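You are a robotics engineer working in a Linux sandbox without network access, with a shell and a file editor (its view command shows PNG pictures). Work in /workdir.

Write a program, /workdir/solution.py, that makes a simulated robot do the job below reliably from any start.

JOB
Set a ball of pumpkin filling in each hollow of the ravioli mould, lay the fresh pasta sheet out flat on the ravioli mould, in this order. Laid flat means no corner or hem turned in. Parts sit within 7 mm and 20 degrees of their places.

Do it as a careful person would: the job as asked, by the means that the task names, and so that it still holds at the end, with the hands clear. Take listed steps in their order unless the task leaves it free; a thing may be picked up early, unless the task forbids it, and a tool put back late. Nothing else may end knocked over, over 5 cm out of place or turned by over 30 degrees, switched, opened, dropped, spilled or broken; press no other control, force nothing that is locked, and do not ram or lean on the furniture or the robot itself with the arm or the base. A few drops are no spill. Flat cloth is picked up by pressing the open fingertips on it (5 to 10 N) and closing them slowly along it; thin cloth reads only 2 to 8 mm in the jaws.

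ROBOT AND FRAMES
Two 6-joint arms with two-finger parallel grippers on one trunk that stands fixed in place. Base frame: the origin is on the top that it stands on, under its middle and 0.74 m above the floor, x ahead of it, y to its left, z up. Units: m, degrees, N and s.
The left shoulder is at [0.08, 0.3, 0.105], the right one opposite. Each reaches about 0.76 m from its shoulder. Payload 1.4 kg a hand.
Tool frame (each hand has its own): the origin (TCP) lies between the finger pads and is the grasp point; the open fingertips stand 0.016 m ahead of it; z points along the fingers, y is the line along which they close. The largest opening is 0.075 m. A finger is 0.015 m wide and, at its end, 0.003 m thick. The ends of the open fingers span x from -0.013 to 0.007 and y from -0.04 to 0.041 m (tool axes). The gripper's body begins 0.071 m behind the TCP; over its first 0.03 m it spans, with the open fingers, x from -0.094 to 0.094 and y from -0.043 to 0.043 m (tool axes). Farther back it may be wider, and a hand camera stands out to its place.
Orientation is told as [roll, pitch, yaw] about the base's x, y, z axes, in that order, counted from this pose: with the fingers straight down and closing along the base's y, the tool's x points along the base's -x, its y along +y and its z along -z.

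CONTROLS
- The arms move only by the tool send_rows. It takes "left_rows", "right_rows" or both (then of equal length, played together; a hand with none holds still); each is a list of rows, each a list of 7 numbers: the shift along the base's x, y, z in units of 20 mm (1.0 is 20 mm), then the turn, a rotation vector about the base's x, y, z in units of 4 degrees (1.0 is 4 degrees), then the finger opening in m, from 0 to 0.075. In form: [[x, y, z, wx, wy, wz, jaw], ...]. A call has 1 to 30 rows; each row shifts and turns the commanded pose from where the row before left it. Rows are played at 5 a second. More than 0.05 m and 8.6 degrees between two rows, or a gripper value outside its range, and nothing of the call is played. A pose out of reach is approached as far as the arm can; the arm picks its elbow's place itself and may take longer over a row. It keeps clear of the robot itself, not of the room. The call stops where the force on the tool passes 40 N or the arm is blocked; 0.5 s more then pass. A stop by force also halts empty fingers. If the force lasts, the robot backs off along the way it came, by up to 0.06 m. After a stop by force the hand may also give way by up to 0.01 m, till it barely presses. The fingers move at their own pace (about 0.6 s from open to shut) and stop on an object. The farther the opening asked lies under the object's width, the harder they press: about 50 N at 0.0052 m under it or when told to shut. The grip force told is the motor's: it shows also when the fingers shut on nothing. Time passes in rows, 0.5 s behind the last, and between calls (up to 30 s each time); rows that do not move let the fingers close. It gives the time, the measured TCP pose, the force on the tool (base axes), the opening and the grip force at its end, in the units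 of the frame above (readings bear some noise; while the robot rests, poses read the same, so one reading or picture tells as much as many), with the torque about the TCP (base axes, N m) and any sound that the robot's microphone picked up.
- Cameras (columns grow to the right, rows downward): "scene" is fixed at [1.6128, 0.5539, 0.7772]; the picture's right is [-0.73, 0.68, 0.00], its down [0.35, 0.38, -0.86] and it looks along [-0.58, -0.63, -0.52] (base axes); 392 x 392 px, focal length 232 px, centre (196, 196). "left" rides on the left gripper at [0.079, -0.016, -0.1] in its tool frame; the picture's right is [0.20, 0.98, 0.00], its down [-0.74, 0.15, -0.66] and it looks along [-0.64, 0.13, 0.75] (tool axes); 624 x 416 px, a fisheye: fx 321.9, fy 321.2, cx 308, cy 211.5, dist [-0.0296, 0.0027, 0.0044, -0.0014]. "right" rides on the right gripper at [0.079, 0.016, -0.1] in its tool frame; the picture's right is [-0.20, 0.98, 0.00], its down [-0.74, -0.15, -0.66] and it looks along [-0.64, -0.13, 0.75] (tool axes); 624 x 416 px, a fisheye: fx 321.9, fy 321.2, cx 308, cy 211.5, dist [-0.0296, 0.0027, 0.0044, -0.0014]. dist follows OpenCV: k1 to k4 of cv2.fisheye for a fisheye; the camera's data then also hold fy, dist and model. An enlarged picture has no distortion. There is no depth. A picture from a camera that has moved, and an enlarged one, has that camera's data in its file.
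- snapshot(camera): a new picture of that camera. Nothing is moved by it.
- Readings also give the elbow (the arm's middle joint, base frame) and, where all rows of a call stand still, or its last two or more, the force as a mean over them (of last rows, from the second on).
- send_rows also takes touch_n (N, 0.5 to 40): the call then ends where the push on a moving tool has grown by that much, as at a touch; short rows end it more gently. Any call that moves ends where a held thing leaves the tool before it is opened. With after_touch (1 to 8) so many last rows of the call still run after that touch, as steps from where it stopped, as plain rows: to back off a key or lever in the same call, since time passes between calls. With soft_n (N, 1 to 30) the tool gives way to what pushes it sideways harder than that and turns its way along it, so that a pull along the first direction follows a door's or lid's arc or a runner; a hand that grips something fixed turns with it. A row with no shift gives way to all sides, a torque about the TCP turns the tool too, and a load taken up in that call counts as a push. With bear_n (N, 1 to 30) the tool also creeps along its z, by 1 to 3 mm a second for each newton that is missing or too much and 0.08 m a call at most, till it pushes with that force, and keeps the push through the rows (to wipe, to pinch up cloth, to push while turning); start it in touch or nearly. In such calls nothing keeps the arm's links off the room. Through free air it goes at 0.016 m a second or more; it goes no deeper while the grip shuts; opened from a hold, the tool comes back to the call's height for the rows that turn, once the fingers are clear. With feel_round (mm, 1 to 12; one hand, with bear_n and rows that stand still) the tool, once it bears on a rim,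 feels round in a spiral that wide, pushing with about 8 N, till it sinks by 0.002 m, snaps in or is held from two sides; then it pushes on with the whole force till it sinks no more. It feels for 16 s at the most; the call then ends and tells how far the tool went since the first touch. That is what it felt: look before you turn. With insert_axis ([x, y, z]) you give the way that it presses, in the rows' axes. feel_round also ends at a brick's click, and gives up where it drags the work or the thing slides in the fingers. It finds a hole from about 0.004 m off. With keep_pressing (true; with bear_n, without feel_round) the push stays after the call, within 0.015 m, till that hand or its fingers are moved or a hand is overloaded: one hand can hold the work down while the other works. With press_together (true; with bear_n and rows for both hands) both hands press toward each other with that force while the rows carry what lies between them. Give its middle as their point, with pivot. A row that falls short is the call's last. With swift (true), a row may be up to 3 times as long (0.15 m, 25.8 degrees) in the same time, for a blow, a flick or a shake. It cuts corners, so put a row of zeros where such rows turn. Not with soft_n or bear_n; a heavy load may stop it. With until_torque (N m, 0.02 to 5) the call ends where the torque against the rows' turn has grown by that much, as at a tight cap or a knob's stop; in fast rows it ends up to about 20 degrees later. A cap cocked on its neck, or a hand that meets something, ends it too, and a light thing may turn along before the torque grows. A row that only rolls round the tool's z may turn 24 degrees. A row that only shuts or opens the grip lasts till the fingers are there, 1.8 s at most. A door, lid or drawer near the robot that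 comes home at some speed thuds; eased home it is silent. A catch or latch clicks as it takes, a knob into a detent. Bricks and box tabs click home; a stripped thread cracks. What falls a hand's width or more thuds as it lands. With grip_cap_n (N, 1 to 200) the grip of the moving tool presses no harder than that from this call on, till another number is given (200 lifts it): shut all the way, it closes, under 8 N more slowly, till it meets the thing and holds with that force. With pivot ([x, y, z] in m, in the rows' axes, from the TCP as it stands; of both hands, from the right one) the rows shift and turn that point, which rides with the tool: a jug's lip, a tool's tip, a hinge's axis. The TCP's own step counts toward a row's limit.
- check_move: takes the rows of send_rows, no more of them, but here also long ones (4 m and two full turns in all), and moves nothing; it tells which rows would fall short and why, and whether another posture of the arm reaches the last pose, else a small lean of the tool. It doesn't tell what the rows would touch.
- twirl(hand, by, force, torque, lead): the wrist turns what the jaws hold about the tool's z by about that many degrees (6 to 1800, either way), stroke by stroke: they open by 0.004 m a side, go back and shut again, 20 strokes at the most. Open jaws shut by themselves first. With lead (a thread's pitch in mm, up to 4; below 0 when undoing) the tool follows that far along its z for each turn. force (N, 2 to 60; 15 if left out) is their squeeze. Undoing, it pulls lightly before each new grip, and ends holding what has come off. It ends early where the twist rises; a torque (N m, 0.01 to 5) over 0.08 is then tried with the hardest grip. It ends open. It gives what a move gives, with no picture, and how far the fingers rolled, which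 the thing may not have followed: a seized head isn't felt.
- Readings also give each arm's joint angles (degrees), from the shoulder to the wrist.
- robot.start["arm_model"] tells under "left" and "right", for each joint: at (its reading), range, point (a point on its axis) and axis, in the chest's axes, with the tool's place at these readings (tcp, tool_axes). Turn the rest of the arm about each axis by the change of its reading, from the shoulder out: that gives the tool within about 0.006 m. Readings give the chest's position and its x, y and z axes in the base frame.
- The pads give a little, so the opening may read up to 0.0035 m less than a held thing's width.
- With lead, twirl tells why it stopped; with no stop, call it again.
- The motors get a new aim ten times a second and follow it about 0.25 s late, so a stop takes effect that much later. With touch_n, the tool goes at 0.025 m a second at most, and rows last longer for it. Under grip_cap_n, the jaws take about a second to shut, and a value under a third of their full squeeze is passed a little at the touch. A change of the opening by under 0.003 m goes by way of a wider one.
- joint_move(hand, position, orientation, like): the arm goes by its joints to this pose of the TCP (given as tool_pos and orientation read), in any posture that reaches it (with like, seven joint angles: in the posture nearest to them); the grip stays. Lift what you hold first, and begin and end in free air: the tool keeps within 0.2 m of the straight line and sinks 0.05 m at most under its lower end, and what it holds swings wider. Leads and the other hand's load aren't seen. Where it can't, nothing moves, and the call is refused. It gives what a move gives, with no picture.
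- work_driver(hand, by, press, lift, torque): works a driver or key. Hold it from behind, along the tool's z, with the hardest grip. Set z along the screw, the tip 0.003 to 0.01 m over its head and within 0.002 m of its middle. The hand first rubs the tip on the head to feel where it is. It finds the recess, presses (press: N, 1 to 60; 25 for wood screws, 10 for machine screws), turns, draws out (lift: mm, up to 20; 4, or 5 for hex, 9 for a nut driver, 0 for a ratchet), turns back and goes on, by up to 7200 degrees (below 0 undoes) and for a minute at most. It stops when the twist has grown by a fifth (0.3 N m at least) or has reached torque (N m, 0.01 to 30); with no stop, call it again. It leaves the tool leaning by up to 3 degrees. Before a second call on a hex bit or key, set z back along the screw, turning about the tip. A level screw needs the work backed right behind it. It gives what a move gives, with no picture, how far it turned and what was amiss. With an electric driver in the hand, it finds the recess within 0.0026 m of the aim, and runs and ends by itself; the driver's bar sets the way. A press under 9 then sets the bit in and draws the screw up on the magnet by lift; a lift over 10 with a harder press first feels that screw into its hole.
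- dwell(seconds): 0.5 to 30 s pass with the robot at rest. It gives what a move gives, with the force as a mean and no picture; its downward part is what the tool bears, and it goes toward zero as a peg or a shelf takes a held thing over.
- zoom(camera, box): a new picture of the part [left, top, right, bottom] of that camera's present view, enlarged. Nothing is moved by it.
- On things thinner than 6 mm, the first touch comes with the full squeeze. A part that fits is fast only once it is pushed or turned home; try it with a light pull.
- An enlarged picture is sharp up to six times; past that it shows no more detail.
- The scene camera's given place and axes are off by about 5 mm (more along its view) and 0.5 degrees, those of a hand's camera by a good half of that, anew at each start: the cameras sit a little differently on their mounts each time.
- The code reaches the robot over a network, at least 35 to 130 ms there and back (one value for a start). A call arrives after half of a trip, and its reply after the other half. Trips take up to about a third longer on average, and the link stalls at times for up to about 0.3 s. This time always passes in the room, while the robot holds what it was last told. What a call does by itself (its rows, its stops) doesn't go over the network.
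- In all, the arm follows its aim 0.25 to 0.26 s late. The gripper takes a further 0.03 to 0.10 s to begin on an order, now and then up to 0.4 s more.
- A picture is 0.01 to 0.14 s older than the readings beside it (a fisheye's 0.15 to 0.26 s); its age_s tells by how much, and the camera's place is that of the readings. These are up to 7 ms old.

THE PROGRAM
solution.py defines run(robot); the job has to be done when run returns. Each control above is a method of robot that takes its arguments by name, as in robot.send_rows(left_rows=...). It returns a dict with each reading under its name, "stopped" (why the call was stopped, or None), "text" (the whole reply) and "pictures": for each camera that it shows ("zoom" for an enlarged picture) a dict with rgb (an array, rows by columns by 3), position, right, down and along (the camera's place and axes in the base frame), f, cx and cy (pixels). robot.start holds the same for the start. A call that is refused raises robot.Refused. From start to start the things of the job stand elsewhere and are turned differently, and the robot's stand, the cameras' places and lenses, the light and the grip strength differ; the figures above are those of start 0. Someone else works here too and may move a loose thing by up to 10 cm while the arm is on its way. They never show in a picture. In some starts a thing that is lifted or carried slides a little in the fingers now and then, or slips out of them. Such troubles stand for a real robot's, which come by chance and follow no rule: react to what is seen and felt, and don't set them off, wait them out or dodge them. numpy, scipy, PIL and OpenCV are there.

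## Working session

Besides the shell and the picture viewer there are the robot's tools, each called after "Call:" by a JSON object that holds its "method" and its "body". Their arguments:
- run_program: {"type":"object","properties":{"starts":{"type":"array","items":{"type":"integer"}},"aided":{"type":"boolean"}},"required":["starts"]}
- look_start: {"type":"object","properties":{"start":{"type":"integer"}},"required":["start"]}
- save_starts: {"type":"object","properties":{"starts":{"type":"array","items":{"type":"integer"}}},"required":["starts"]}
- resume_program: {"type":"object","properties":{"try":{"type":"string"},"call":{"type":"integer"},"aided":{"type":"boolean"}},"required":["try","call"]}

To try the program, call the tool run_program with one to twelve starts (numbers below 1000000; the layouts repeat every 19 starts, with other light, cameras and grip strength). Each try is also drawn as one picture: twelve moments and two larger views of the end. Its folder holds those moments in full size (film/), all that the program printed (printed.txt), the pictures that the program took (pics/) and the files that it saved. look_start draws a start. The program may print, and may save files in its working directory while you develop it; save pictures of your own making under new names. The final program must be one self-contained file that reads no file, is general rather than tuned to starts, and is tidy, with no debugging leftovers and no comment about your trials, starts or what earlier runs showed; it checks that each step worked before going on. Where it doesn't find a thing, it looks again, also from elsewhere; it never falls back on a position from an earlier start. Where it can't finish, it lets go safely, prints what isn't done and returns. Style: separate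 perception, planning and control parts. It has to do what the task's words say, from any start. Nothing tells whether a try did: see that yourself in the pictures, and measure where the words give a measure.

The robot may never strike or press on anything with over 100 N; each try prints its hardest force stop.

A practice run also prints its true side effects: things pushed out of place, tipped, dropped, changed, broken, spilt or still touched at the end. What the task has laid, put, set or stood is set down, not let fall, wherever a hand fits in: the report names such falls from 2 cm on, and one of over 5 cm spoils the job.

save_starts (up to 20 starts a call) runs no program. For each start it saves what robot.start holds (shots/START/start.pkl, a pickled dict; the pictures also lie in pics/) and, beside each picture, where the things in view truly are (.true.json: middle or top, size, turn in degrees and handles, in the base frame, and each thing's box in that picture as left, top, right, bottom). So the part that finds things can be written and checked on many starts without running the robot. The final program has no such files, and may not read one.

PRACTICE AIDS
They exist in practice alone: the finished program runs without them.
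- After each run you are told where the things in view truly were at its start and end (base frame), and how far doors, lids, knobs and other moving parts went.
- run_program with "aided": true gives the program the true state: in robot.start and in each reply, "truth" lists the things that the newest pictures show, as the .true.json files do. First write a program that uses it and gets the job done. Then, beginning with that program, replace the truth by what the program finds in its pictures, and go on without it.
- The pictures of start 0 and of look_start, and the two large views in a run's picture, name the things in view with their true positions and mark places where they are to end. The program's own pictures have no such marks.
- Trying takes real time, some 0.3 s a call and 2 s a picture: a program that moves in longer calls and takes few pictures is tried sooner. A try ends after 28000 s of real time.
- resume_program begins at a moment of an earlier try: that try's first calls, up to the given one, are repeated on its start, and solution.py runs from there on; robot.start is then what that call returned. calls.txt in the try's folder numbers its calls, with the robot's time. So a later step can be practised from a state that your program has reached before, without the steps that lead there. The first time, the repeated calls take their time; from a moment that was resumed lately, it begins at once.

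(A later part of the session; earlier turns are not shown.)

View /workdir/pics/m.png

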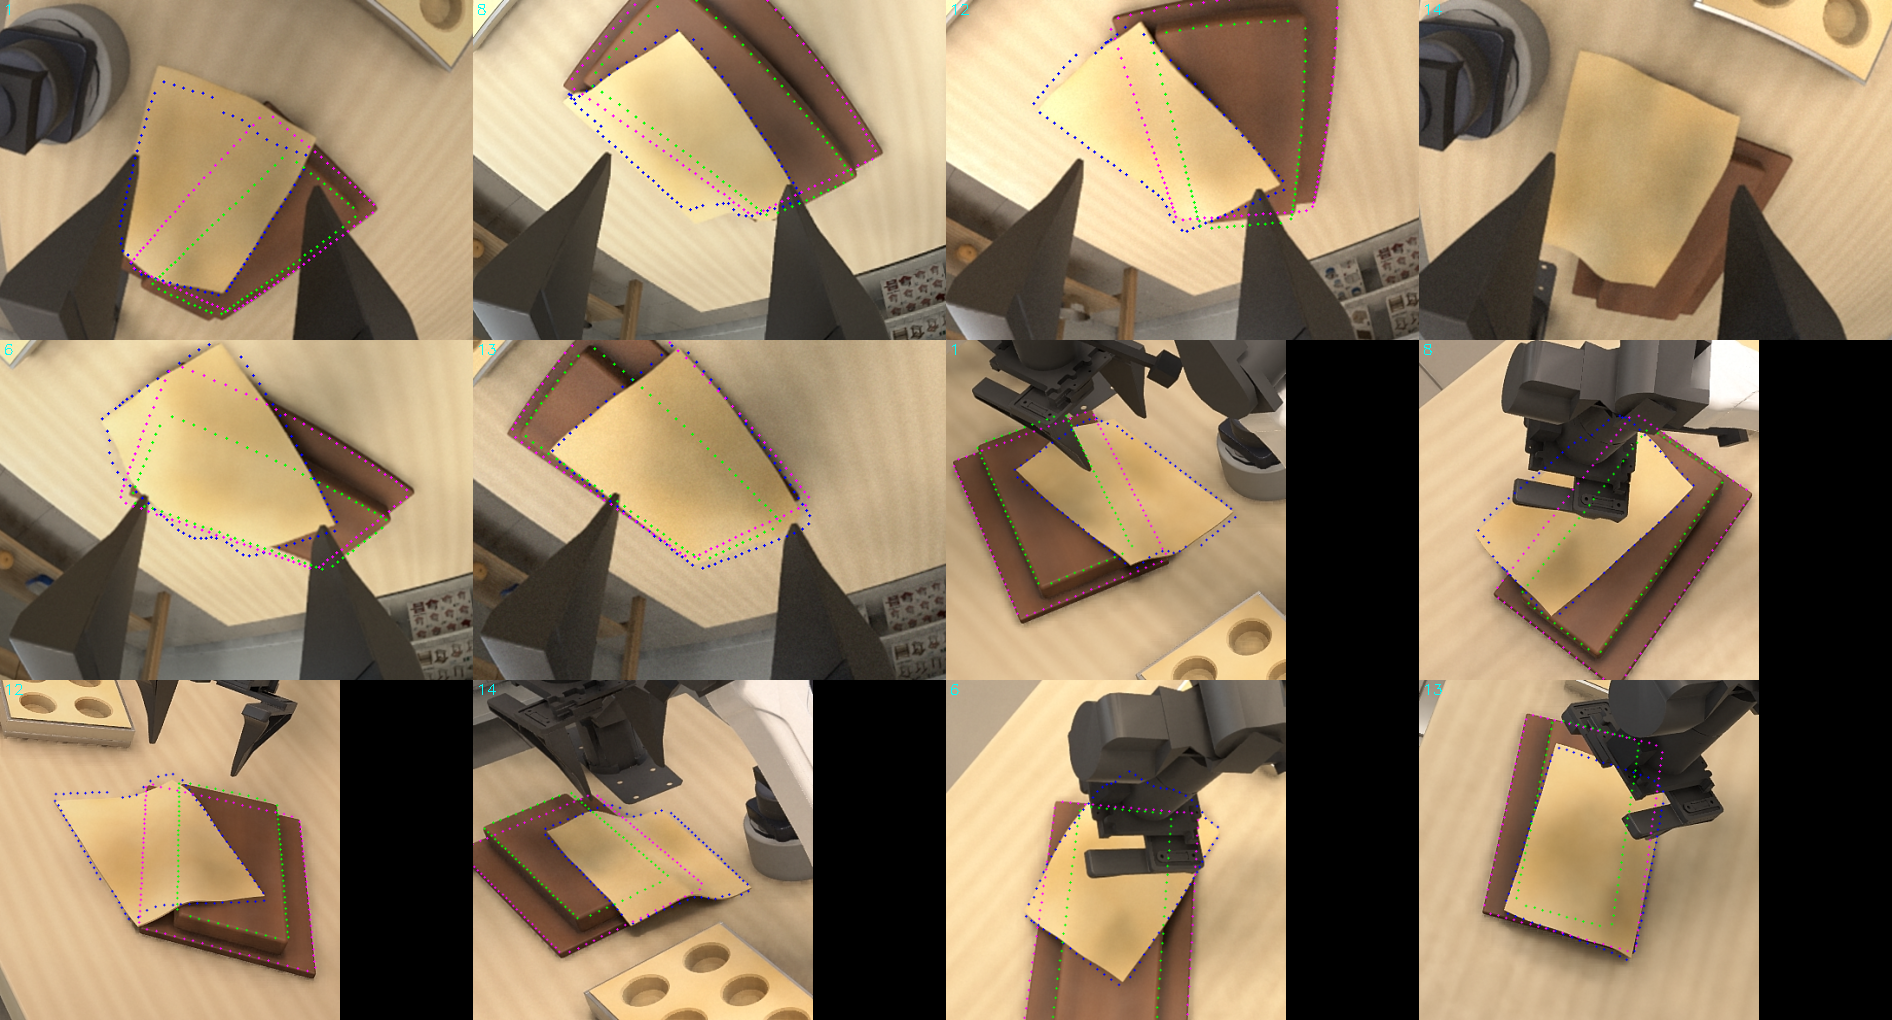

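```bash
cd /workdir; ls; wc -l src/*.py dev/*.py; cat src/a_common.py src/b_view.py
```

```text
dev
pics
runs
shots
solution.py
src
start0
  128 src/a_common.py
  182 src/b_view.py
   84 src/c_ball.py
   87 src/d_mould.py
  167 src/e_sheet.py
  120 src/m_plan.py
   86 src/p_arm.py
  106 src/q_search.py
  146 src/r_fill.py
    6 src/z_run.py
   26 dev/cam.py
   19 dev/e1.py
   33 dev/e2.py
   28 dev/e3.py
   23 dev/e4.py
   40 dev/kin.py
   20 dev/ld.py
  128 dev/lib0.py
   18 dev/mont.py
   33 dev/tail.py
   52 dev/x1.py
   60 dev/x2.py
   19 dev/x3.py
   22 dev/xl.py
 1633 total
"""Fill a ravioli mould with balls of filling and cover it with the pasta sheet.

Perception finds the things in pictures, planning turns them into hand poses,
control moves the hands and checks each step. Lengths are in metres and angles
in degrees, unless a name or a comment says otherwise.
"""
import copy
from dataclasses import dataclass

import cv2
import numpy as np
from scipy import ndimage
from scipy.optimize import least_squares
from scipy.spatial.transform import Rotation

# ------------------------------------------------------------------ sizes

BALL_RADIUS = 0.0147
BALL_HEIGHT = 0.018          # of its middle, on the platter
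SEAT_HEIGHT = 0.021          # of its middle, in a hollow
MOULD_TOP = 0.026
LINING = np.array([0.096, 0.066])          # half sizes of the dough in the mould
HOLLOW_RADIUS = 0.021
HOLLOWS = np.array([[x, y, 0.0] for x in (-0.062, 0.0, 0.062) for y in (-0.031, 0.031)])
MOULD = np.array([0.1, 0.07])
PLATE = np.array([0.115, 0.075])           # the pasta board is a plate with a raised block on it
PLATE_TOP = 0.008
BLOCK = np.array([0.105, 0.047])
BLOCK_TOP = 0.028
SHEET = np.array([0.095, 0.065])
SHEET_THICKNESS = 0.0014
FINGER_REACH = 0.016         # fingertips ahead of the TCP
FINGERTIP = np.array([0.0058, 0.0016, FINGER_REACH])    # its corner that the camera sees, jaws shut
FULL_OPENING = 0.075

UP = np.array([0.0, 0.0, 1.0])
FINGERS_DOWN = np.diag([-1.0, 1.0, -1.0])


# --------------------------------------------------------------- geometry

def turn(vector):
    """Rotation matrix of a rotation vector in radians."""
    return cv2.Rodrigues(np.asarray(vector, float))[0]


def turn_of(rotation):
    """Rotation vector, in radians, of a rotation matrix."""
    return Rotation.from_matrix(rotation).as_rotvec()


def about_z(angle):
    return turn([0.0, 0.0, np.radians(angle)])


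def attitude(roll, pitch, yaw):
    """Tool axes for an orientation as the robot tells it."""
    return Rotation.from_euler('xyz', [roll, pitch, yaw], degrees=True).as_matrix() @ FINGERS_DOWN


def heading(vector):
    return float(np.degrees(np.arctan2(vector[1], vector[0])))


def direction(angle):
    return about_z(angle)[:, 0]


def wrap(angle, period=360.0):
    return (angle + period / 2) % period - period / 2


def at_height(point, z):
    return np.array([point[0], point[1], z])


def flat_distance(a, b):
    return float(np.hypot(a[0] - b[0], a[1] - b[1]))


def unit(vectors):
    return vectors / np.linalg.norm(vectors, axis=-1, keepdims=True)


def outside(points, half):
    """How far points lie outside a rectangle round the origin; below zero inside it."""
    beyond = np.abs(np.asarray(points)[..., :2]) - half
    return np.linalg.norm(np.maximum(beyond, 0), axis=-1) + np.minimum(beyond.max(-1), 0)


def grid(half, spacing):
    """Level points all over a rectangle round the origin."""
    x, y = (np.arange(-int(h / spacing), int(h / spacing) + 1) * spacing for h in half)
    return np.array([[a, b, 0.0] for a in x for b in y])


@dataclass
class Pose:
    """Place and axes of a thing or a tool."""
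    p: np.ndarray
    R: np.ndarray

    @property
    def yaw(self):
        return heading(self.R[:, 0])

    def world(self, points):
        return np.asarray(points) @ self.R.T + self.p

    def local(self, points):
        return (np.asarray(points) - self.p) @ self.R

    def nudged(self, step):
        """Shifted by step[:3] and turned by step[3:] (radians) about its own origin."""
        return Pose(self.p + step[:3], turn(step[3:]) @ self.R)

    def slid(self, step):
        """Shifted by step[:2] on its level and turned by step[2] (radians) about the upright."""
        return self.nudged(np.array([step[0], step[1], 0.0, 0.0, 0.0, step[2]]))

    def shifted(self, offset):
        return Pose(self.p + offset, self.R)

    def facing(self, yaw):
        """The same pose of a thing that is alike end for end, its x axis nearer to a yaw."""
        return self if abs(wrap(self.yaw - yaw)) <= 90 else Pose(self.p, self.R @ about_z(180))


# ============================================================= PERCEPTION

class View:
    """A picture with the camera that took it."""

    def __init__(self, picture):
        self.rgb = cv2.GaussianBlur(picture['rgb'].astype(np.float32), (0, 0), 0.6)
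        axes = np.array([picture['right'], picture['down'], picture['along']], float).T
        self.camera = Pose(np.array(picture['position'], float), Rotation.from_matrix(axes).as_matrix())
        self.focal = np.array([picture['f'], picture.get('fy', picture['f'])], float)
        self.centre = np.array([picture['cx'], picture['cy']], float) - 0.5
        self.fisheye = picture['dist'] if picture.get('model') == 'fisheye' else None
        self.usable = np.ones(self.rgb.shape[:2], np.float32)

    def _bend(self, angle):
        k, square = self.fisheye, angle * angle
        return 1 + square * (k[0] + square * (k[1] + square * (k[2] + square * k[3])))

    def project(self, points):
        c = self.camera.local(points)
        if self.fisheye is None:
            scale = 1 / np.maximum(c[..., 2], 1e-6)
        else:
            radius = np.hypot(c[..., 0], c[..., 1]) + 1e-12
            angle = np.minimum(np.arctan2(radius, c[..., 2]), 1.4)
            scale = angle * self._bend(angle) / radius
        return self.centre + self.focal * c[..., :2] * scale[..., None]

    def rays(self, pixels):
        xy = (np.asarray(pixels, float) - self.centre) / self.focal
        if self.fisheye is None:
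            z = np.ones(xy.shape[:-1])
        else:
            bent = np.linalg.norm(xy, axis=-1) + 1e-12
            angle = bent
            for _ in range(4):
                angle = bent / self._bend(angle)
            z = bent / np.tan(angle)
        return unit(np.concatenate([xy, z[..., None]], -1)) @ self.camera.R.T

    def on_level(self, pixels, z):
        rays = self.rays(pixels)
        reach = (z - self.camera.p[2]) / np.minimum(rays[..., 2], -1e-3)
        return self.camera.p + rays * reach[..., None]

    def read(self, pixels, image=None):
        """Values at a 2-D array of pixel places, and whether each can be used."""
        pixels = pixels.astype(np.float32)
        u, v = pixels[..., 0], pixels[..., 1]
        values = cv2.remap(self.rgb if image is None else image, u, v, cv2.INTER_LINEAR)
        return values, cv2.remap(self.usable, u, v, cv2.INTER_LINEAR) > 0.99

    def from_above(self, centre, half, z, cell):
        """The level z round a centre as a map: its points, colours and where it is seen."""
        steps = np.arange(-half, half + cell / 2, cell)
        x, y = np.meshgrid(centre[0] + steps, centre[1] + steps)
        points = np.dstack([x, y, np.full_like(x, z)])
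        return (points, *self.read(self.project(points)))

    def without(self, mask):
        """The same view with some pixels left out of use."""
        view = copy.copy(self)
        view.usable = self.usable * ~mask
        return view

    def covered_by(self, points):
        """The pixels inside the convex outline of some points."""
        mask = np.zeros(self.usable.shape, np.uint8)
        pixels = np.round(np.clip(self.project(points), -5000, 5000)).astype(np.int32)
        cv2.fillConvexPoly(mask, cv2.convexHull(pixels), 1)
        return mask > 0


def hand_view(picture, read_tool, tool, opening, mount):
    """A hand camera's view as from the true tool pose, its mount corrected and the fingers masked."""
    view = View(picture)
    view.camera = Pose(tool.world(read_tool.local(view.camera.p) + mount), tool.R @ read_tool.R.T @ view.camera.R)
    rows, columns = np.indices(view.usable.shape)
    view.usable[np.hypot(columns - view.centre[0], rows - view.centre[1]) > 335] = 0
    sections = ((0.0175, 0.007, 0.005), (-0.02, 0.013, 0.013), (-0.058, 0.021, 0.027))
    for side in (-1, 1):
        finger = [[x, side * (opening / 2 + y), z] for z, width, thickness in sections
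                  for x in (-width, width) for y in (-0.001, thickness)]
        view.usable[view.covered_by(tool.world(finger))] = 0
    view.usable[int(view.project(tool.world([0.02, 0.0, -0.056]))[1]):] = 0
    return view


def fingertip_pixel(view, expected):
    """The topmost point of the dark finger near a pixel, or None where its background is dark too."""
    u, v = np.round(expected).astype(int)
    fine = 4
    window = cv2.resize(view.rgb[v - 22:v + 26, u - 26:u + 27].max(-1), None, fx=fine, fy=fine,
                        interpolation=cv2.INTER_CUBIC)
    dark = np.percentile(window, 3)
    labels, _ = ndimage.label(window < (dark + np.median(window[:16 * fine])) / 2)
    sizes = np.bincount(labels[-1], minlength=2)
    rows, columns = np.nonzero(labels == 1 + sizes[1:].argmax())
    if len(rows) == 0 or rows.min() < 5 * fine:
        return None
    top = rows.min()
    tip = rows < top + 3 * fine
    behind = window[top - 5 * fine:top - 3 * fine, int(columns[tip].mean())].min()
    if behind < 2 * dark or not 13 < tip.sum() / fine ** 2 < 23:
        return None
    return np.array([u - 26 + (columns[tip].mean() + 0.5) / fine - 0.5, v - 22 + top / fine - 0.5])


def mount_error(picture, tool, opening):
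    """How far a hand camera is from its given place (tool axes), told by the open fingertips."""
    view = View(picture)
    tips = tool.world([(FINGERTIP + [0, opening / 2, 0]) * [1, side, 1] for side in (-1, 1)])
    seen = [fingertip_pixel(view, pixel) for pixel in view.project(tips)]
    if any(pixel is None for pixel in seen):
        return None
    fit = least_squares(lambda shift: (view.project(tips - tool.R @ shift) - seen).ravel(),
                        np.zeros(3), x_scale=0.001)
    return fit.x if np.abs(fit.fun).max() < 1.2 and np.linalg.norm(fit.x) < 0.02 else None


def find_edges(view, pixels, normals, reach, image=None):
    """Slide each pixel along its normal to the strongest edge within reach.

    With an image, an edge is a rise in it; without, any change of colour.
    Gives the new pixels and each edge's strength.
    """
    steps = np.arange(-reach - 1, reach + 1.25, 0.5)
    values, seen = view.read(pixels[:, None] + steps[None, :, None] * normals[:, None], image)
    slope = values[:, 3:] - values[:, :-3]
    if image is None:
        slope = np.linalg.norm(slope, axis=-1) / (values[..., 0].max(1, keepdims=True) + 20)
    slope = np.where(seen[:, 3:] & seen[:, :-3], slope, np.nan)
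    peak = 1 + np.nan_to_num(slope[:, 1:-1], nan=-1e6).argmax(1)
    before, top, after = (slope[np.arange(len(peak)), peak + k] for k in (-1, 0, 1))
    good = (top >= before) & (top >= after) & (seen.mean(1) > 0.6)
    fraction = np.nan_to_num(0.5 * (after - before) / (2 * top - before - after + 1e-6))
    offset = steps[peak] + 0.75 + 0.5 * np.clip(fraction, -1, 1)
    return pixels + offset[:, None] * normals, np.where(good, top, 0)


def rectangle_outline(half, spacing):
    """Points along a rectangle's sides, with their outward normals."""
    points, normals = [], []
    for axis in (0, 1):
        along = np.arange(spacing / 2, half[1 - axis] - 0.004, spacing)
        for sign in (-1, 1):
            for place in np.r_[-along[::-1], along]:
                point, normal = np.zeros(3), np.zeros(3)
                point[axis], point[1 - axis], normal[axis] = sign * half[axis], place, sign
                points.append(point)
                normals.append(normal)
    return np.array(points), np.array(normals)


def image_normals(view, points, normals):
    """Pixels of level outline points, and the outline's outward normals in the picture."""
    pixels = view.project(points)
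    tangents = unit(view.project(points + 0.001 * np.cross(UP, normals)) - pixels)
    across = tangents[:, ::-1] * [1, -1]
    outward = view.project(points + 0.001 * normals) - pixels
    return pixels, across * np.sign((across * outward).sum(1))[:, None]


def window_mean(values, seen, window):
    """Mean of the seen values in a window round each cell of a map, and the share that is seen."""
    kernel = (window / window.sum()).astype(np.float32)
    share = cv2.filter2D(seen.astype(np.float32), -1, kernel, borderType=cv2.BORDER_CONSTANT)
    total = cv2.filter2D(values * seen, -1, kernel, borderType=cv2.BORDER_CONSTANT)
    return total / np.maximum(share, 1e-3), share


def best_poses(scores, yaws, points, centre, half, least, count):
    """The level poses at the peaks of maps of scores, one map for each yaw; best first."""
    best, best_yaw = scores.max(0), yaws[scores.argmax(0)]
    best[np.abs(points - centre)[..., :2].max(-1) > half] = 0
    poses = []
    while len(poses) < count and best.max() >= least:
        at = np.unravel_index(best.argmax(), best.shape)
        poses.append(Pose(points[at], about_z(best_yaw[at])))
        best[np.linalg.norm(points - points[at], axis=-1) < 0.025] = 0
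    return poses
```

```bash
cd /workdir; cat src/c_ball.py src/d_mould.py
```

```text
# ------------------------------------------------------------------ balls

def filling_mask(view):
    red, green, blue = np.moveaxis(cv2.GaussianBlur(view.rgb, (0, 0), 0.8), -1, 0)
    orange = (blue < 0.56 * green) & (blue < 0.36 * red) & (green < 0.74 * red) & (red > 45)
    return ndimage.binary_opening(ndimage.binary_fill_holes(orange))


def ring_pixels(view, axis, angle, count=48):
    """Pixels on a cone round a line of sight, with their outward normals."""
    first = unit(np.cross(axis, view.camera.R[:, 0]))
    around = np.linspace(0, 2 * np.pi, count, endpoint=False)[:, None]
    spokes = np.cos(around) * first + np.sin(around) * np.cross(axis, first)
    pixels = view.project(view.camera.p + axis + np.tan(angle) * spokes)
    return pixels, unit(pixels - view.project(view.camera.p + axis))


def fit_cone(rays, axis, angle, pixel):
    """The axis and half angle of the cone on which most rays lie, and which do."""
    def misses(x):
        return (np.arccos(np.clip(rays @ unit(turn(x[:3]) @ axis), -1, 1)) - x[3]) / pixel

    fit = least_squares(lambda x: np.r_[misses(x), x[:3] @ axis / pixel], np.r_[0, 0, 0, angle],
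                        loss='cauchy', f_scale=0.8, x_scale=pixel)
    return turn(fit.x[:3]) @ axis, fit.x[3], np.abs(misses(fit.x)) < 1.3


@dataclass
class Ball:
    p: np.ndarray          # its middle, placed along the line of sight by its apparent size
    sight: np.ndarray      # that line's direction
    whole: float           # the share of its outline that was seen

    def on_level(self, z):
        return self.p + self.sight * (z - self.p[2]) / min(self.sight[2], -1e-3)


def find_balls(view):
    """Every round orange thing in a view, taken to be a ball."""
    labels, count = ndimage.label(filling_mask(view))
    pixel = 1 / view.focal[0]
    balls = []
    for index, box in enumerate(ndimage.find_objects(labels), 1):
        blob = np.pad(labels[box] == index, 1)
        if blob.sum() < 20:
            continue
        depth = ndimage.distance_transform_edt(blob)
        smallest = max(2.5, 0.55 * depth.max())
        while True:
            row, column = np.unravel_index(depth.argmax(), depth.shape)
            radius = depth[row, column]
            if radius < smallest:
                break
            rows, columns = np.indices(depth.shape)
            depth[np.hypot(rows - row, columns - column) < 1.6 * radius] = 0
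            axis = view.rays([box[1].start + column - 1, box[0].start + row - 1])
            ball = fit_ball(view, axis, (radius + 0.5) * pixel)
            if ball is not None and all(ball.sight @ other.sight < np.cos(radius * pixel) for other in balls):
                balls.append(ball)
    return balls


def fit_ball(view, axis, angle):
    pixel = 1 / view.focal[0]
    for reach in (max(3.0, 0.3 * angle / pixel), max(2.0, 0.12 * angle / pixel), 2.0):
        pixels, normals = ring_pixels(view, axis, angle)
        found, strength = find_edges(view, pixels, normals, round(reach))
        good = strength > 0.06
        if good.sum() < 12:
            return None
        axis, angle, inside = fit_cone(view.rays(found[good]), axis, angle, pixel)
        if not 2 * pixel < angle < 0.4:
            return None
    if inside.sum() < 14:
        return None
    return Ball(view.camera.p + axis * BALL_RADIUS / np.sin(angle), axis, inside.sum() / len(pixels))


def ball_near(view, point):
    """The ball whose middle is expected near a point, or None."""
    towards = point - view.camera.p
    ball = fit_ball(view, unit(towards), BALL_RADIUS / np.linalg.norm(towards))
    return ball if ball is not None and np.linalg.norm(ball.p - point) < 0.014 else None

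# ------------------------------------------------------------------ mould

def ring_mean(values, seen, inner, outer, cell):
    """Mean of the seen values in a ring round each cell of a map, and the share that is seen."""
    steps = np.arange(-int(outer / cell), int(outer / cell) + 1) * cell
    distance = np.hypot(*np.meshgrid(steps, steps))
    return window_mean(values, seen, (distance >= inner) & (distance <= outer))


def mould_guesses(view, centre, half, yaws, count):
    """Level poses at which a map shows six dark discs in a field of dough, best first."""
    cell = 0.003
    points, colours, seen = view.from_above(centre, half + 0.12, MOULD_TOP, cell)
    green, blue = colours[..., 1] + 10, colours[..., 2] + 10
    disc, disc_seen = ring_mean(green, seen, 0, 0.017, cell)
    ring, ring_seen = ring_mean(green, seen, 0.023, 0.029, cell)
    spread = np.sqrt(np.maximum(ring_mean(green ** 2, seen, 0.023, 0.029, cell)[0] - ring ** 2, 0))
    yellow = 1 - ring_mean(blue, seen, 0.023, 0.029, cell)[0] / (ring + 1)
    hollow = np.clip((ring - disc - 0.7 * spread) / (ring + 1), -0.05, 0.2) * np.clip(yellow / 0.08 - 1.5, 0, 1)
    hollow = np.where((disc_seen > 0.35) & (ring_seen > 0.35), hollow, 0.02).astype(np.float32)
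    hollow = cv2.GaussianBlur(cv2.dilate(hollow, np.ones((3, 3))), (0, 0), 1.0)

    def shifted(offset):
        move = np.float32([[1, 0, -offset[0] / cell], [0, 1, -offset[1] / cell]])
        return cv2.warpAffine(hollow, move, hollow.shape[::-1], borderValue=0.02)

    scores = np.array([sum(shifted(o) for o in HOLLOWS @ about_z(yaw).T) for yaw in yaws])
    return best_poses(scores, yaws, points, centre, half, 0.3, count)


def fit_mould(view, pose, tilt_spread):
    """Refine a mould's pose on the edges of its hollows and lining; gives it and its support."""
    spokes = np.array([direction(angle) for angle in range(0, 360, 12)])
    border, border_normals = rectangle_outline(LINING, 0.006)
    model = np.vstack([(HOLLOWS[:, None] + HOLLOW_RADIUS * spokes).reshape(-1, 3), border])
    outward = np.vstack([np.tile(spokes, (len(HOLLOWS), 1)), border_normals])
    parts = np.r_[np.repeat(np.arange(6), len(spokes)), 8 + border_normals @ [1, 2, 0]].astype(int)
    rims = parts < 6
    scale = view.focal[0] / np.linalg.norm(pose.p - view.camera.p)
    around = cv2.dilate(view.rgb[..., 0], np.ones((9, 9)))
    around = cv2.GaussianBlur(around, (0, 0), 6) + 20
    light, grey = (view.rgb @ np.float32(mix) / around for mix in ((0.5, 0.5, 0), (-0.6, -0.4, 1)))
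    for reach in (0.007, 0.005, 0.003, 0.002, 0.0015):
        pixels, normals = image_normals(view, pose.world(model), outward @ pose.R.T)
        reach = max(2, round(reach * scale))
        found, strength = np.zeros_like(pixels), np.zeros(len(pixels))
        found[rims], strength[rims] = find_edges(view, pixels[rims], normals[rims], reach, light)
        found[~rims], strength[~rims] = find_edges(view, pixels[~rims], normals[~rims], reach, grey)
        good = strength > 0.03
        if good.sum() < 40:
            return pose, 0.0

        def misses(step, start=pose):
            moved = start.nudged(step)
            edges = ((view.project(moved.world(model[good])) - found[good]) * normals[good]).sum(1)
            level = np.r_[moved.R[:2, 2] / np.radians(tilt_spread), (moved.p[2] - MOULD_TOP) / (0.005 * tilt_spread)]
            return np.r_[edges, np.tile(level, 4) / 2]

        fit = least_squares(misses, np.zeros(6), loss='soft_l1', f_scale=0.6, x_scale=[0.001] * 3 + [0.01] * 3)
        pose = pose.nudged(fit.x)
    agrees = np.zeros(len(model), bool)
    agrees[good] = np.abs(fit.fun[:good.sum()]) < max(1.0, 0.0008 * scale)
    seen = view.read(pixels[None])[1][0]
    shares = [agrees[parts == part].sum() / (seen & (parts == part)).sum()
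              for part in np.unique(parts) if (seen & (parts == part)).sum() >= 10]
    if len(shares) < 4:
        return pose, 0.0
    return pose, float(np.mean(shares) - 0.12 * sum(share < 0.25 for share in shares) - 0.015 * (10 - len(shares)))


def find_mould(view, centre, half, yaw=None, tilt_spread=3.0):
    """The pose of the middle of the mould's top, within half of a centre and near a yaw if given."""
    yaws = np.arange(0, 180, 4) if yaw is None else yaw + np.arange(-9, 10, 3)
    guesses = mould_guesses(view, centre, half, yaws, 1 if half < 0.03 else 5)
    bare = view.without(ndimage.binary_dilation(filling_mask(view), iterations=2))
    pose, support = max((fit_mould(bare, guess, tilt_spread) for guess in guesses),
                        key=lambda fit: fit[1], default=(None, 0))
    return pose if support > 0.55 else None


def filled_hollows(view, mould):
    """For each hollow, whether a ball is seen in it, and whether the hollow is in sight."""
    tops = view.project(mould.world(HOLLOWS + [0, 0, 0.002]))
    filling = cv2.blur(filling_mask(view).astype(np.float32), (5, 5))
    covered, seen = (values[0] for values in view.read(tops[None], filling))
    return covered > 0.5, seen
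```

```bash
cd /workdir; cat src/e_sheet.py src/m_plan.py
```

```text
# -------------------------------------------------------- sheet and board

@dataclass
class Support:
    """A raised level top that the sheet can lie on."""
    pose: Pose
    half: np.ndarray

    def overhang(self, points):
        return outside(self.pose.local(points), self.half)

    def outward(self, points):
        local = self.pose.local(points)
        beyond = np.sign(local) * np.maximum(np.abs(local) - np.r_[self.half, np.inf], 0)
        return unit(beyond + [1e-9, 0, 0]) @ self.pose.R.T


def drape(points, supports):
    """Where points of a flat sheet come to lie when it hangs from its supports down to the table."""
    overhangs = [0.0, 0.015, 0.025, 0.032, 0.043, 0.06]
    sag = [0.0, 0.02, 0.18, 0.43, 0.93, 1.0]
    pull = [0.0, 0.0, 0.0005, 0.002, 0.006, 0.007]
    result = points * [1, 1, 0]
    for support in supports:
        overhang = support.overhang(points)
        hung = points - support.outward(points) * np.interp(overhang, overhangs, pull)[:, None]
        hung[:, 2] = SHEET_THICKNESS + support.pose.p[2] * (1 - np.interp(overhang, overhangs, sag))
        result = np.where(hung[:, 2:] > result[:, 2:], hung, result)
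    return result


def tints(view):
    """How red and how yellow each pixel is, whatever its brightness."""
    red, green, blue = np.moveaxis(np.log(cv2.GaussianBlur(view.rgb, (0, 0), 0.9) + 4), -1, 0)
    return red - green, green - blue


def dough_image(view):
    """High on pasta, lower on the table and lowest on the board and the filling."""
    redness, yellowness = tints(view)
    return np.minimum(yellowness, 0.55) - 2.5 * np.clip(redness - 0.25, 0, 0.08 + 0.1 * (yellowness > 0.55)
                                                        ).astype(np.float32)


def board_mask(view):
    redness, yellowness = tints(view)
    green = view.rgb[..., 1]
    wood = (redness > 0.25) & (yellowness < 0.55) & (green > 14) & (green < 0.7 * np.percentile(green, 90))
    return ndimage.binary_closing(ndimage.binary_opening(wood, iterations=2), iterations=2)


def band_mean(values, seen, centre, half, yaw, cell):
    """Mean of the seen values in a turned rectangle beside each cell of a map, and the share that is seen."""
    steps = np.arange(-int(0.15 / cell), int(0.15 / cell) + 1) * cell
    cells = np.dstack([*np.meshgrid(steps, steps), np.zeros((len(steps),) * 2)]) @ about_z(yaw)
    return window_mean(values, seen, outside(cells[..., :2] - centre, half) < 0)


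def sheet_guesses(view, dough, centre, half, count):
    """Flat poses at which a map shows a patch of dough of the sheet's size, best first."""
    cell, band = 0.005, 0.009
    points, _, seen = view.from_above(centre, half + 0.14, 0.02, cell)
    values = view.read(view.project(points), dough)[0]
    yaws, scores = np.arange(0, 180, 7.5), []
    for yaw in yaws:
        core, core_seen = band_mean(values, seen, np.zeros(2), SHEET - 0.01, yaw, cell)
        score = np.where((core_seen > 0.4) & (core > 0.24), 0.0, -1.0)
        for normal in np.array([[1, 0], [-1, 0], [0, 1], [0, -1]]):
            size = np.where(normal, band, SHEET - 0.005)
            (inner, inner_seen), (outer, outer_seen) = (
                band_mean(values, seen, normal * (SHEET + side * (band + 0.002)), size, yaw, cell) for side in (-1, 1))
            step = np.minimum(inner, core + 0.02) - outer
            score += np.where(np.minimum(inner_seen, outer_seen) > 0.3, np.clip(step, -0.05, 0.14), 0.03)
        scores.append(score)
    return best_poses(np.array(scores), yaws, points, centre, half, 0.2, count)


def fit_sheet(view, dough, pose, supports, focus=None):
    """Refine a sheet's flat pose on its outline, above all near a focus; gives it and its support."""
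    model, outward = rectangle_outline(SHEET, 0.004)
    sides = (outward @ [1, 2, 0]).astype(int)
    scale = view.focal[0] / np.linalg.norm(pose.p - view.camera.p)
    for reach in (0.016, 0.01, 0.006, 0.004):
        points = drape(pose.world(model), supports)
        pixels, normals = image_normals(view, points, outward @ pose.R.T)
        found, strength = find_edges(view, pixels, normals, max(2, round(reach * scale)), -dough)
        good = strength > 0.015
        if good.sum() < 25:
            return pose, 0.0
        hit = view.on_level(found, points[:, 2])
        trust = np.clip(-view.rays(found)[:, 2], 0.2, 1) * np.where(points[:, 2] > 0.026, 1, 0.5)
        if focus is not None:
            trust = trust * (0.15 + 1 / (1 + (np.linalg.norm(points - focus, axis=1) / 0.05) ** 4))
        flat = hit + pose.world(model) - points

        def misses(step, start=pose):
            return ((start.slid(step).local(flat) - model) * outward).sum(1)

        fit = least_squares(lambda step: np.r_[(misses(step) * trust)[good], 0.05 * step[:2], 0.005 * step[2]],
                            np.zeros(3), loss='cauchy', f_scale=0.1 * reach + 0.0003, x_scale=[0.001, 0.001, 0.01])
        pose = pose.slid(fit.x)
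    agrees = good & (np.abs(misses(fit.x)) < 0.0045)
    seen = view.read(pixels[None])[1][0]
    shares = [agrees[seen & (sides == side)].mean() for side in np.unique(sides) if (seen & (sides == side)).sum() > 7]
    return pose, float(np.mean(shares) - 0.05 * (4 - len(shares))) if len(shares) > 1 else 0.0


def fit_board(view, sheet, near=None):
    """The top of the block of the board under or beside a sheet, from the board's silhouette; or None."""
    wood = board_mask(view) & (view.usable > 0)
    rows, columns = np.indices(wood.shape)
    pixels = np.dstack([columns, rows]).astype(float)
    middle = sheet.p if near is None else near.p
    distance = np.linalg.norm((view.on_level(pixels, 0.015) - middle)[..., :2], axis=-1)
    labels, count = ndimage.label(wood & (distance < 0.26))
    wood = np.isin(labels, [k for k in range(1, count + 1)
                            if distance[labels == k].min() < 0.13 and (labels == k).sum() > 30])
    border = wood & ~ndimage.binary_erosion(wood)
    if border.sum() < 40:
        return None
    every = max(1, border.sum() // 350)
    hidden = ndimage.binary_dilation(view.usable == 0, iterations=4, border_value=1)
    hidden |= view.covered_by(sheet.world(grid(SHEET + 0.008, 0.004)))
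    free = ~hidden[border][::every]
    crossings = [(view.on_level(pixels[border][::every], z), half)
                 for z, half in ((0.0, PLATE), (PLATE_TOP, PLATE), (BLOCK_TOP - 0.001, BLOCK))]
    if free.sum() < 20:
        return None

    def misses(step, start):
        board = start.slid(step)
        beyond = np.min([outside(board.local(points), half) for points, half in crossings], 0)
        return np.where(free, beyond, np.maximum(beyond, 0))

    centre = at_height((crossings[1][0].mean(0) + sheet.p) / 2, BLOCK_TOP)
    starts = [near] if near is not None else [Pose(centre, about_z(yaw)) for yaw in range(0, 180, 20)]
    fits = []
    for board in starts:
        for tolerance in (0.01, 0.002):
            fit = least_squares(misses, np.zeros(3), loss='soft_l1' if tolerance > 0.005 else 'cauchy',
                                f_scale=tolerance, x_scale=[0.001, 0.001, 0.01], args=(board,), max_nfev=30)
            board = board.slid(fit.x)
        fits.append((fit.cost, np.mean(np.abs(fit.fun[free]) < 0.005), board))
    _, agreeing, board = min(fits, key=lambda fit: fit[0])
    return board if agreeing > 0.6 else None


def find_sheet(view, centre, half, mould):
    """The flat pose of a sheet that is not on the mould, with its board's pose or None; None if there is no sheet."""
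    view = view.without(view.covered_by(mould.world(grid(MOULD, 0.005))))
    dough = dough_image(view)
    results = []
    for guess in sheet_guesses(view, dough, centre, half, 3):
        guess = fit_sheet(view, dough, guess, [Support(guess, SHEET + 0.1)])[0]
        board = fit_board(view, guess)
        sheet, support = fit_sheet(view, dough, guess, supports_of(board, mould))
        results.append((support + 0.1 * (board is not None), sheet, board))
        if support > 0.8:
            break
    support, sheet, board = max(results, key=lambda result: result[0], default=(0, None, None))
    return (sheet, board) if support > 0.6 else None


def supports_of(board, mould):
    return [Support(mould, MOULD)] + ([] if board is None else [Support(board, BLOCK)])

# =============================================================== PLANNING

class Kinematics:
    """What one arm can reach, from the robot's own model of it."""

    def __init__(self, model, chest):
        self.joints = [i for i, axis in enumerate(model['axis']) if np.linalg.norm(axis) > 0.5]
        self.zero = np.radians(model['at'])[self.joints]
        self.limits = np.radians(model['range'])[self.joints]
        self.points = np.array(model['point'])[self.joints] + chest
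        self.axes = unit(np.array(model['axis'])[self.joints])
        self.tool = Pose(np.array(model['tcp']) + chest,
                         Rotation.from_matrix(np.array(model['tool_axes']).T).as_matrix())
        self.base = at_height(self.points[0], 0.0)

    def azimuth(self, point):
        return heading(point - self.base)

    def radius(self, point):
        return flat_distance(point, self.base)

    def forward(self, angles):
        """The tool's pose, and each joint's place and axis."""
        link, points, axes = Pose(np.zeros(3), np.eye(3)), [], []
        for point, axis, angle in zip(self.points, self.axes, angles - self.zero):
            points.append(link.world(point))
            axes.append(link.R @ axis)
            rotation = turn(axis * angle)
            link = Pose(link.world(point - rotation @ point), link.R @ rotation)
        return Pose(link.world(self.tool.p), link.R @ self.tool.R), np.array(points), np.array(axes)

    def solve(self, pose, margin):
        """Joint angles for a tool pose that stay a margin inside their ranges, or None."""
        low, high = self.limits[:, 0] + np.radians(margin), self.limits[:, 1] - np.radians(margin)
        angles = np.radians([self.azimuth(pose.p - 0.15 * pose.R[:, 2]) * self.axes[0, 2], 15, 100, 50, 90, 0])
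        jaws = self.forward(angles)[0].R.T @ pose.R[:, 1]
        angles[5] = np.arctan2(-jaws[0], jaws[1]) * np.sign(self.axes[5] @ self.tool.R[:, 2])
        for _ in range(25):
            angles = np.clip(angles, low, high)
            tool, points, axes = self.forward(angles)
            error = np.r_[pose.p - tool.p, 0.15 * turn_of(pose.R @ tool.R.T)]
            if np.linalg.norm(error) < 3e-4:
                return angles
            jacobian = np.vstack([np.cross(axes, tool.p - points).T, 0.15 * axes.T])
            step = np.linalg.solve(jacobian.T @ jacobian + 1e-5 * np.eye(6), jacobian.T @ error)
            angles = angles + step * min(1, 0.4 / np.abs(step).max())
        return None

    def reaches(self, pose, margin=4):
        return self.solve(pose, margin) is not None

    def camera_yaw(self, point):
        """The hand's yaw at a point: camera towards the shoulder, or turned aside where that is too near."""
        aside = np.interp(self.radius(point), [0.11, 0.2], [75, 0])
        return self.azimuth(point) - aside * np.sign(self.azimuth(point))

    def least_lean(self, stations, most=45):
        """The smallest pitch at which the hand reaches each (point, yaw), or None."""
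        for lean in range(0, most + 1, 2):
            for pitch in (-lean, lean):
                if all(self.reaches(Pose(point, attitude(0, pitch, yaw))) for point, yaw in stations):
                    return pitch
        return None

    def leaned(self, pose, margin=3):
        """The pose, with the fingers leaned away from the shoulder as far as it takes to reach it."""
        axis = -direction(self.azimuth(pose.p) + 90)
        for lean in range(0, 70, 2):
            candidate = Pose(pose.p, turn(axis * np.radians(lean)) @ pose.R)
            if self.reaches(candidate, margin):
                return candidate
        return None

    def arc(self, start, goal, step, turn_step=7.0):
        """Poses from start to goal that swing round the shoulder."""
        def polar(pose):
            azimuth = self.azimuth(pose.p)
            relative = about_z(-azimuth) @ pose.R @ FINGERS_DOWN
            return np.r_[azimuth, self.radius(pose.p), pose.p[2],
                         Rotation.from_matrix(relative).as_euler('xyz', degrees=True)]

        def pose_of(x):
            return Pose(self.base + x[1] * direction(x[0]) + x[2] * UP, attitude(x[3], x[4], x[5] + x[0]))

        first, last = polar(start), polar(goal)
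        rough = [pose_of(x) for x in np.linspace(first, last, 9)]
        count = 8 * max(steps_between(a, b, step, turn_step) for a, b in zip(rough, rough[1:]))
        between = [pose_of(x) for x in np.linspace(first, last, int(count) + 2)[1:-1]]
        path = [start] + [self.leaned(pose, 2) or pose for pose in between] + [goal]
        return [pose for a, b in zip(path, path[1:]) for pose in straight(a, b, 1.3 * step, 1.2 * turn_step)]


def steps_between(start, goal, step, turn_step):
    return max(np.linalg.norm(goal.p - start.p) / step,
               np.degrees(np.linalg.norm(turn_of(goal.R @ start.R.T))) / turn_step)


def straight(start, goal, step, turn_step=6.0):
    """Evenly spaced poses on the straight way from start to goal."""
    count = max(1, int(np.ceil(steps_between(start, goal, step, turn_step))))
    change = np.r_[goal.p - start.p, turn_of(goal.R @ start.R.T)]
    return [start.nudged(change * i / count) for i in range(1, count + 1)]


def view_pose(kinematics, point, height=0.14, back=0.04):
    """A pose from which the hand's camera looks down on a point, or None."""
    yaw = kinematics.camera_yaw(point)
    place = at_height(point - back * direction(yaw), height)
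    outward = direction(kinematics.azimuth(place))
    place += outward * (np.clip(kinematics.radius(place), 0.14, 0.5) - kinematics.radius(place))
    return kinematics.leaned(Pose(place, attitude(0, 0, yaw)))


def ball_pitch(kinematics, ball, hollow):
    """One pitch for both taking and setting a ball, so that it stays upright; None if out of reach."""
    return kinematics.least_lean([(at_height(point, z) + 0.01 * direction(kinematics.azimuth(point)),
                                   kinematics.camera_yaw(point))
                                  for point in (ball, hollow) for z in (0.03, 0.08)])
```

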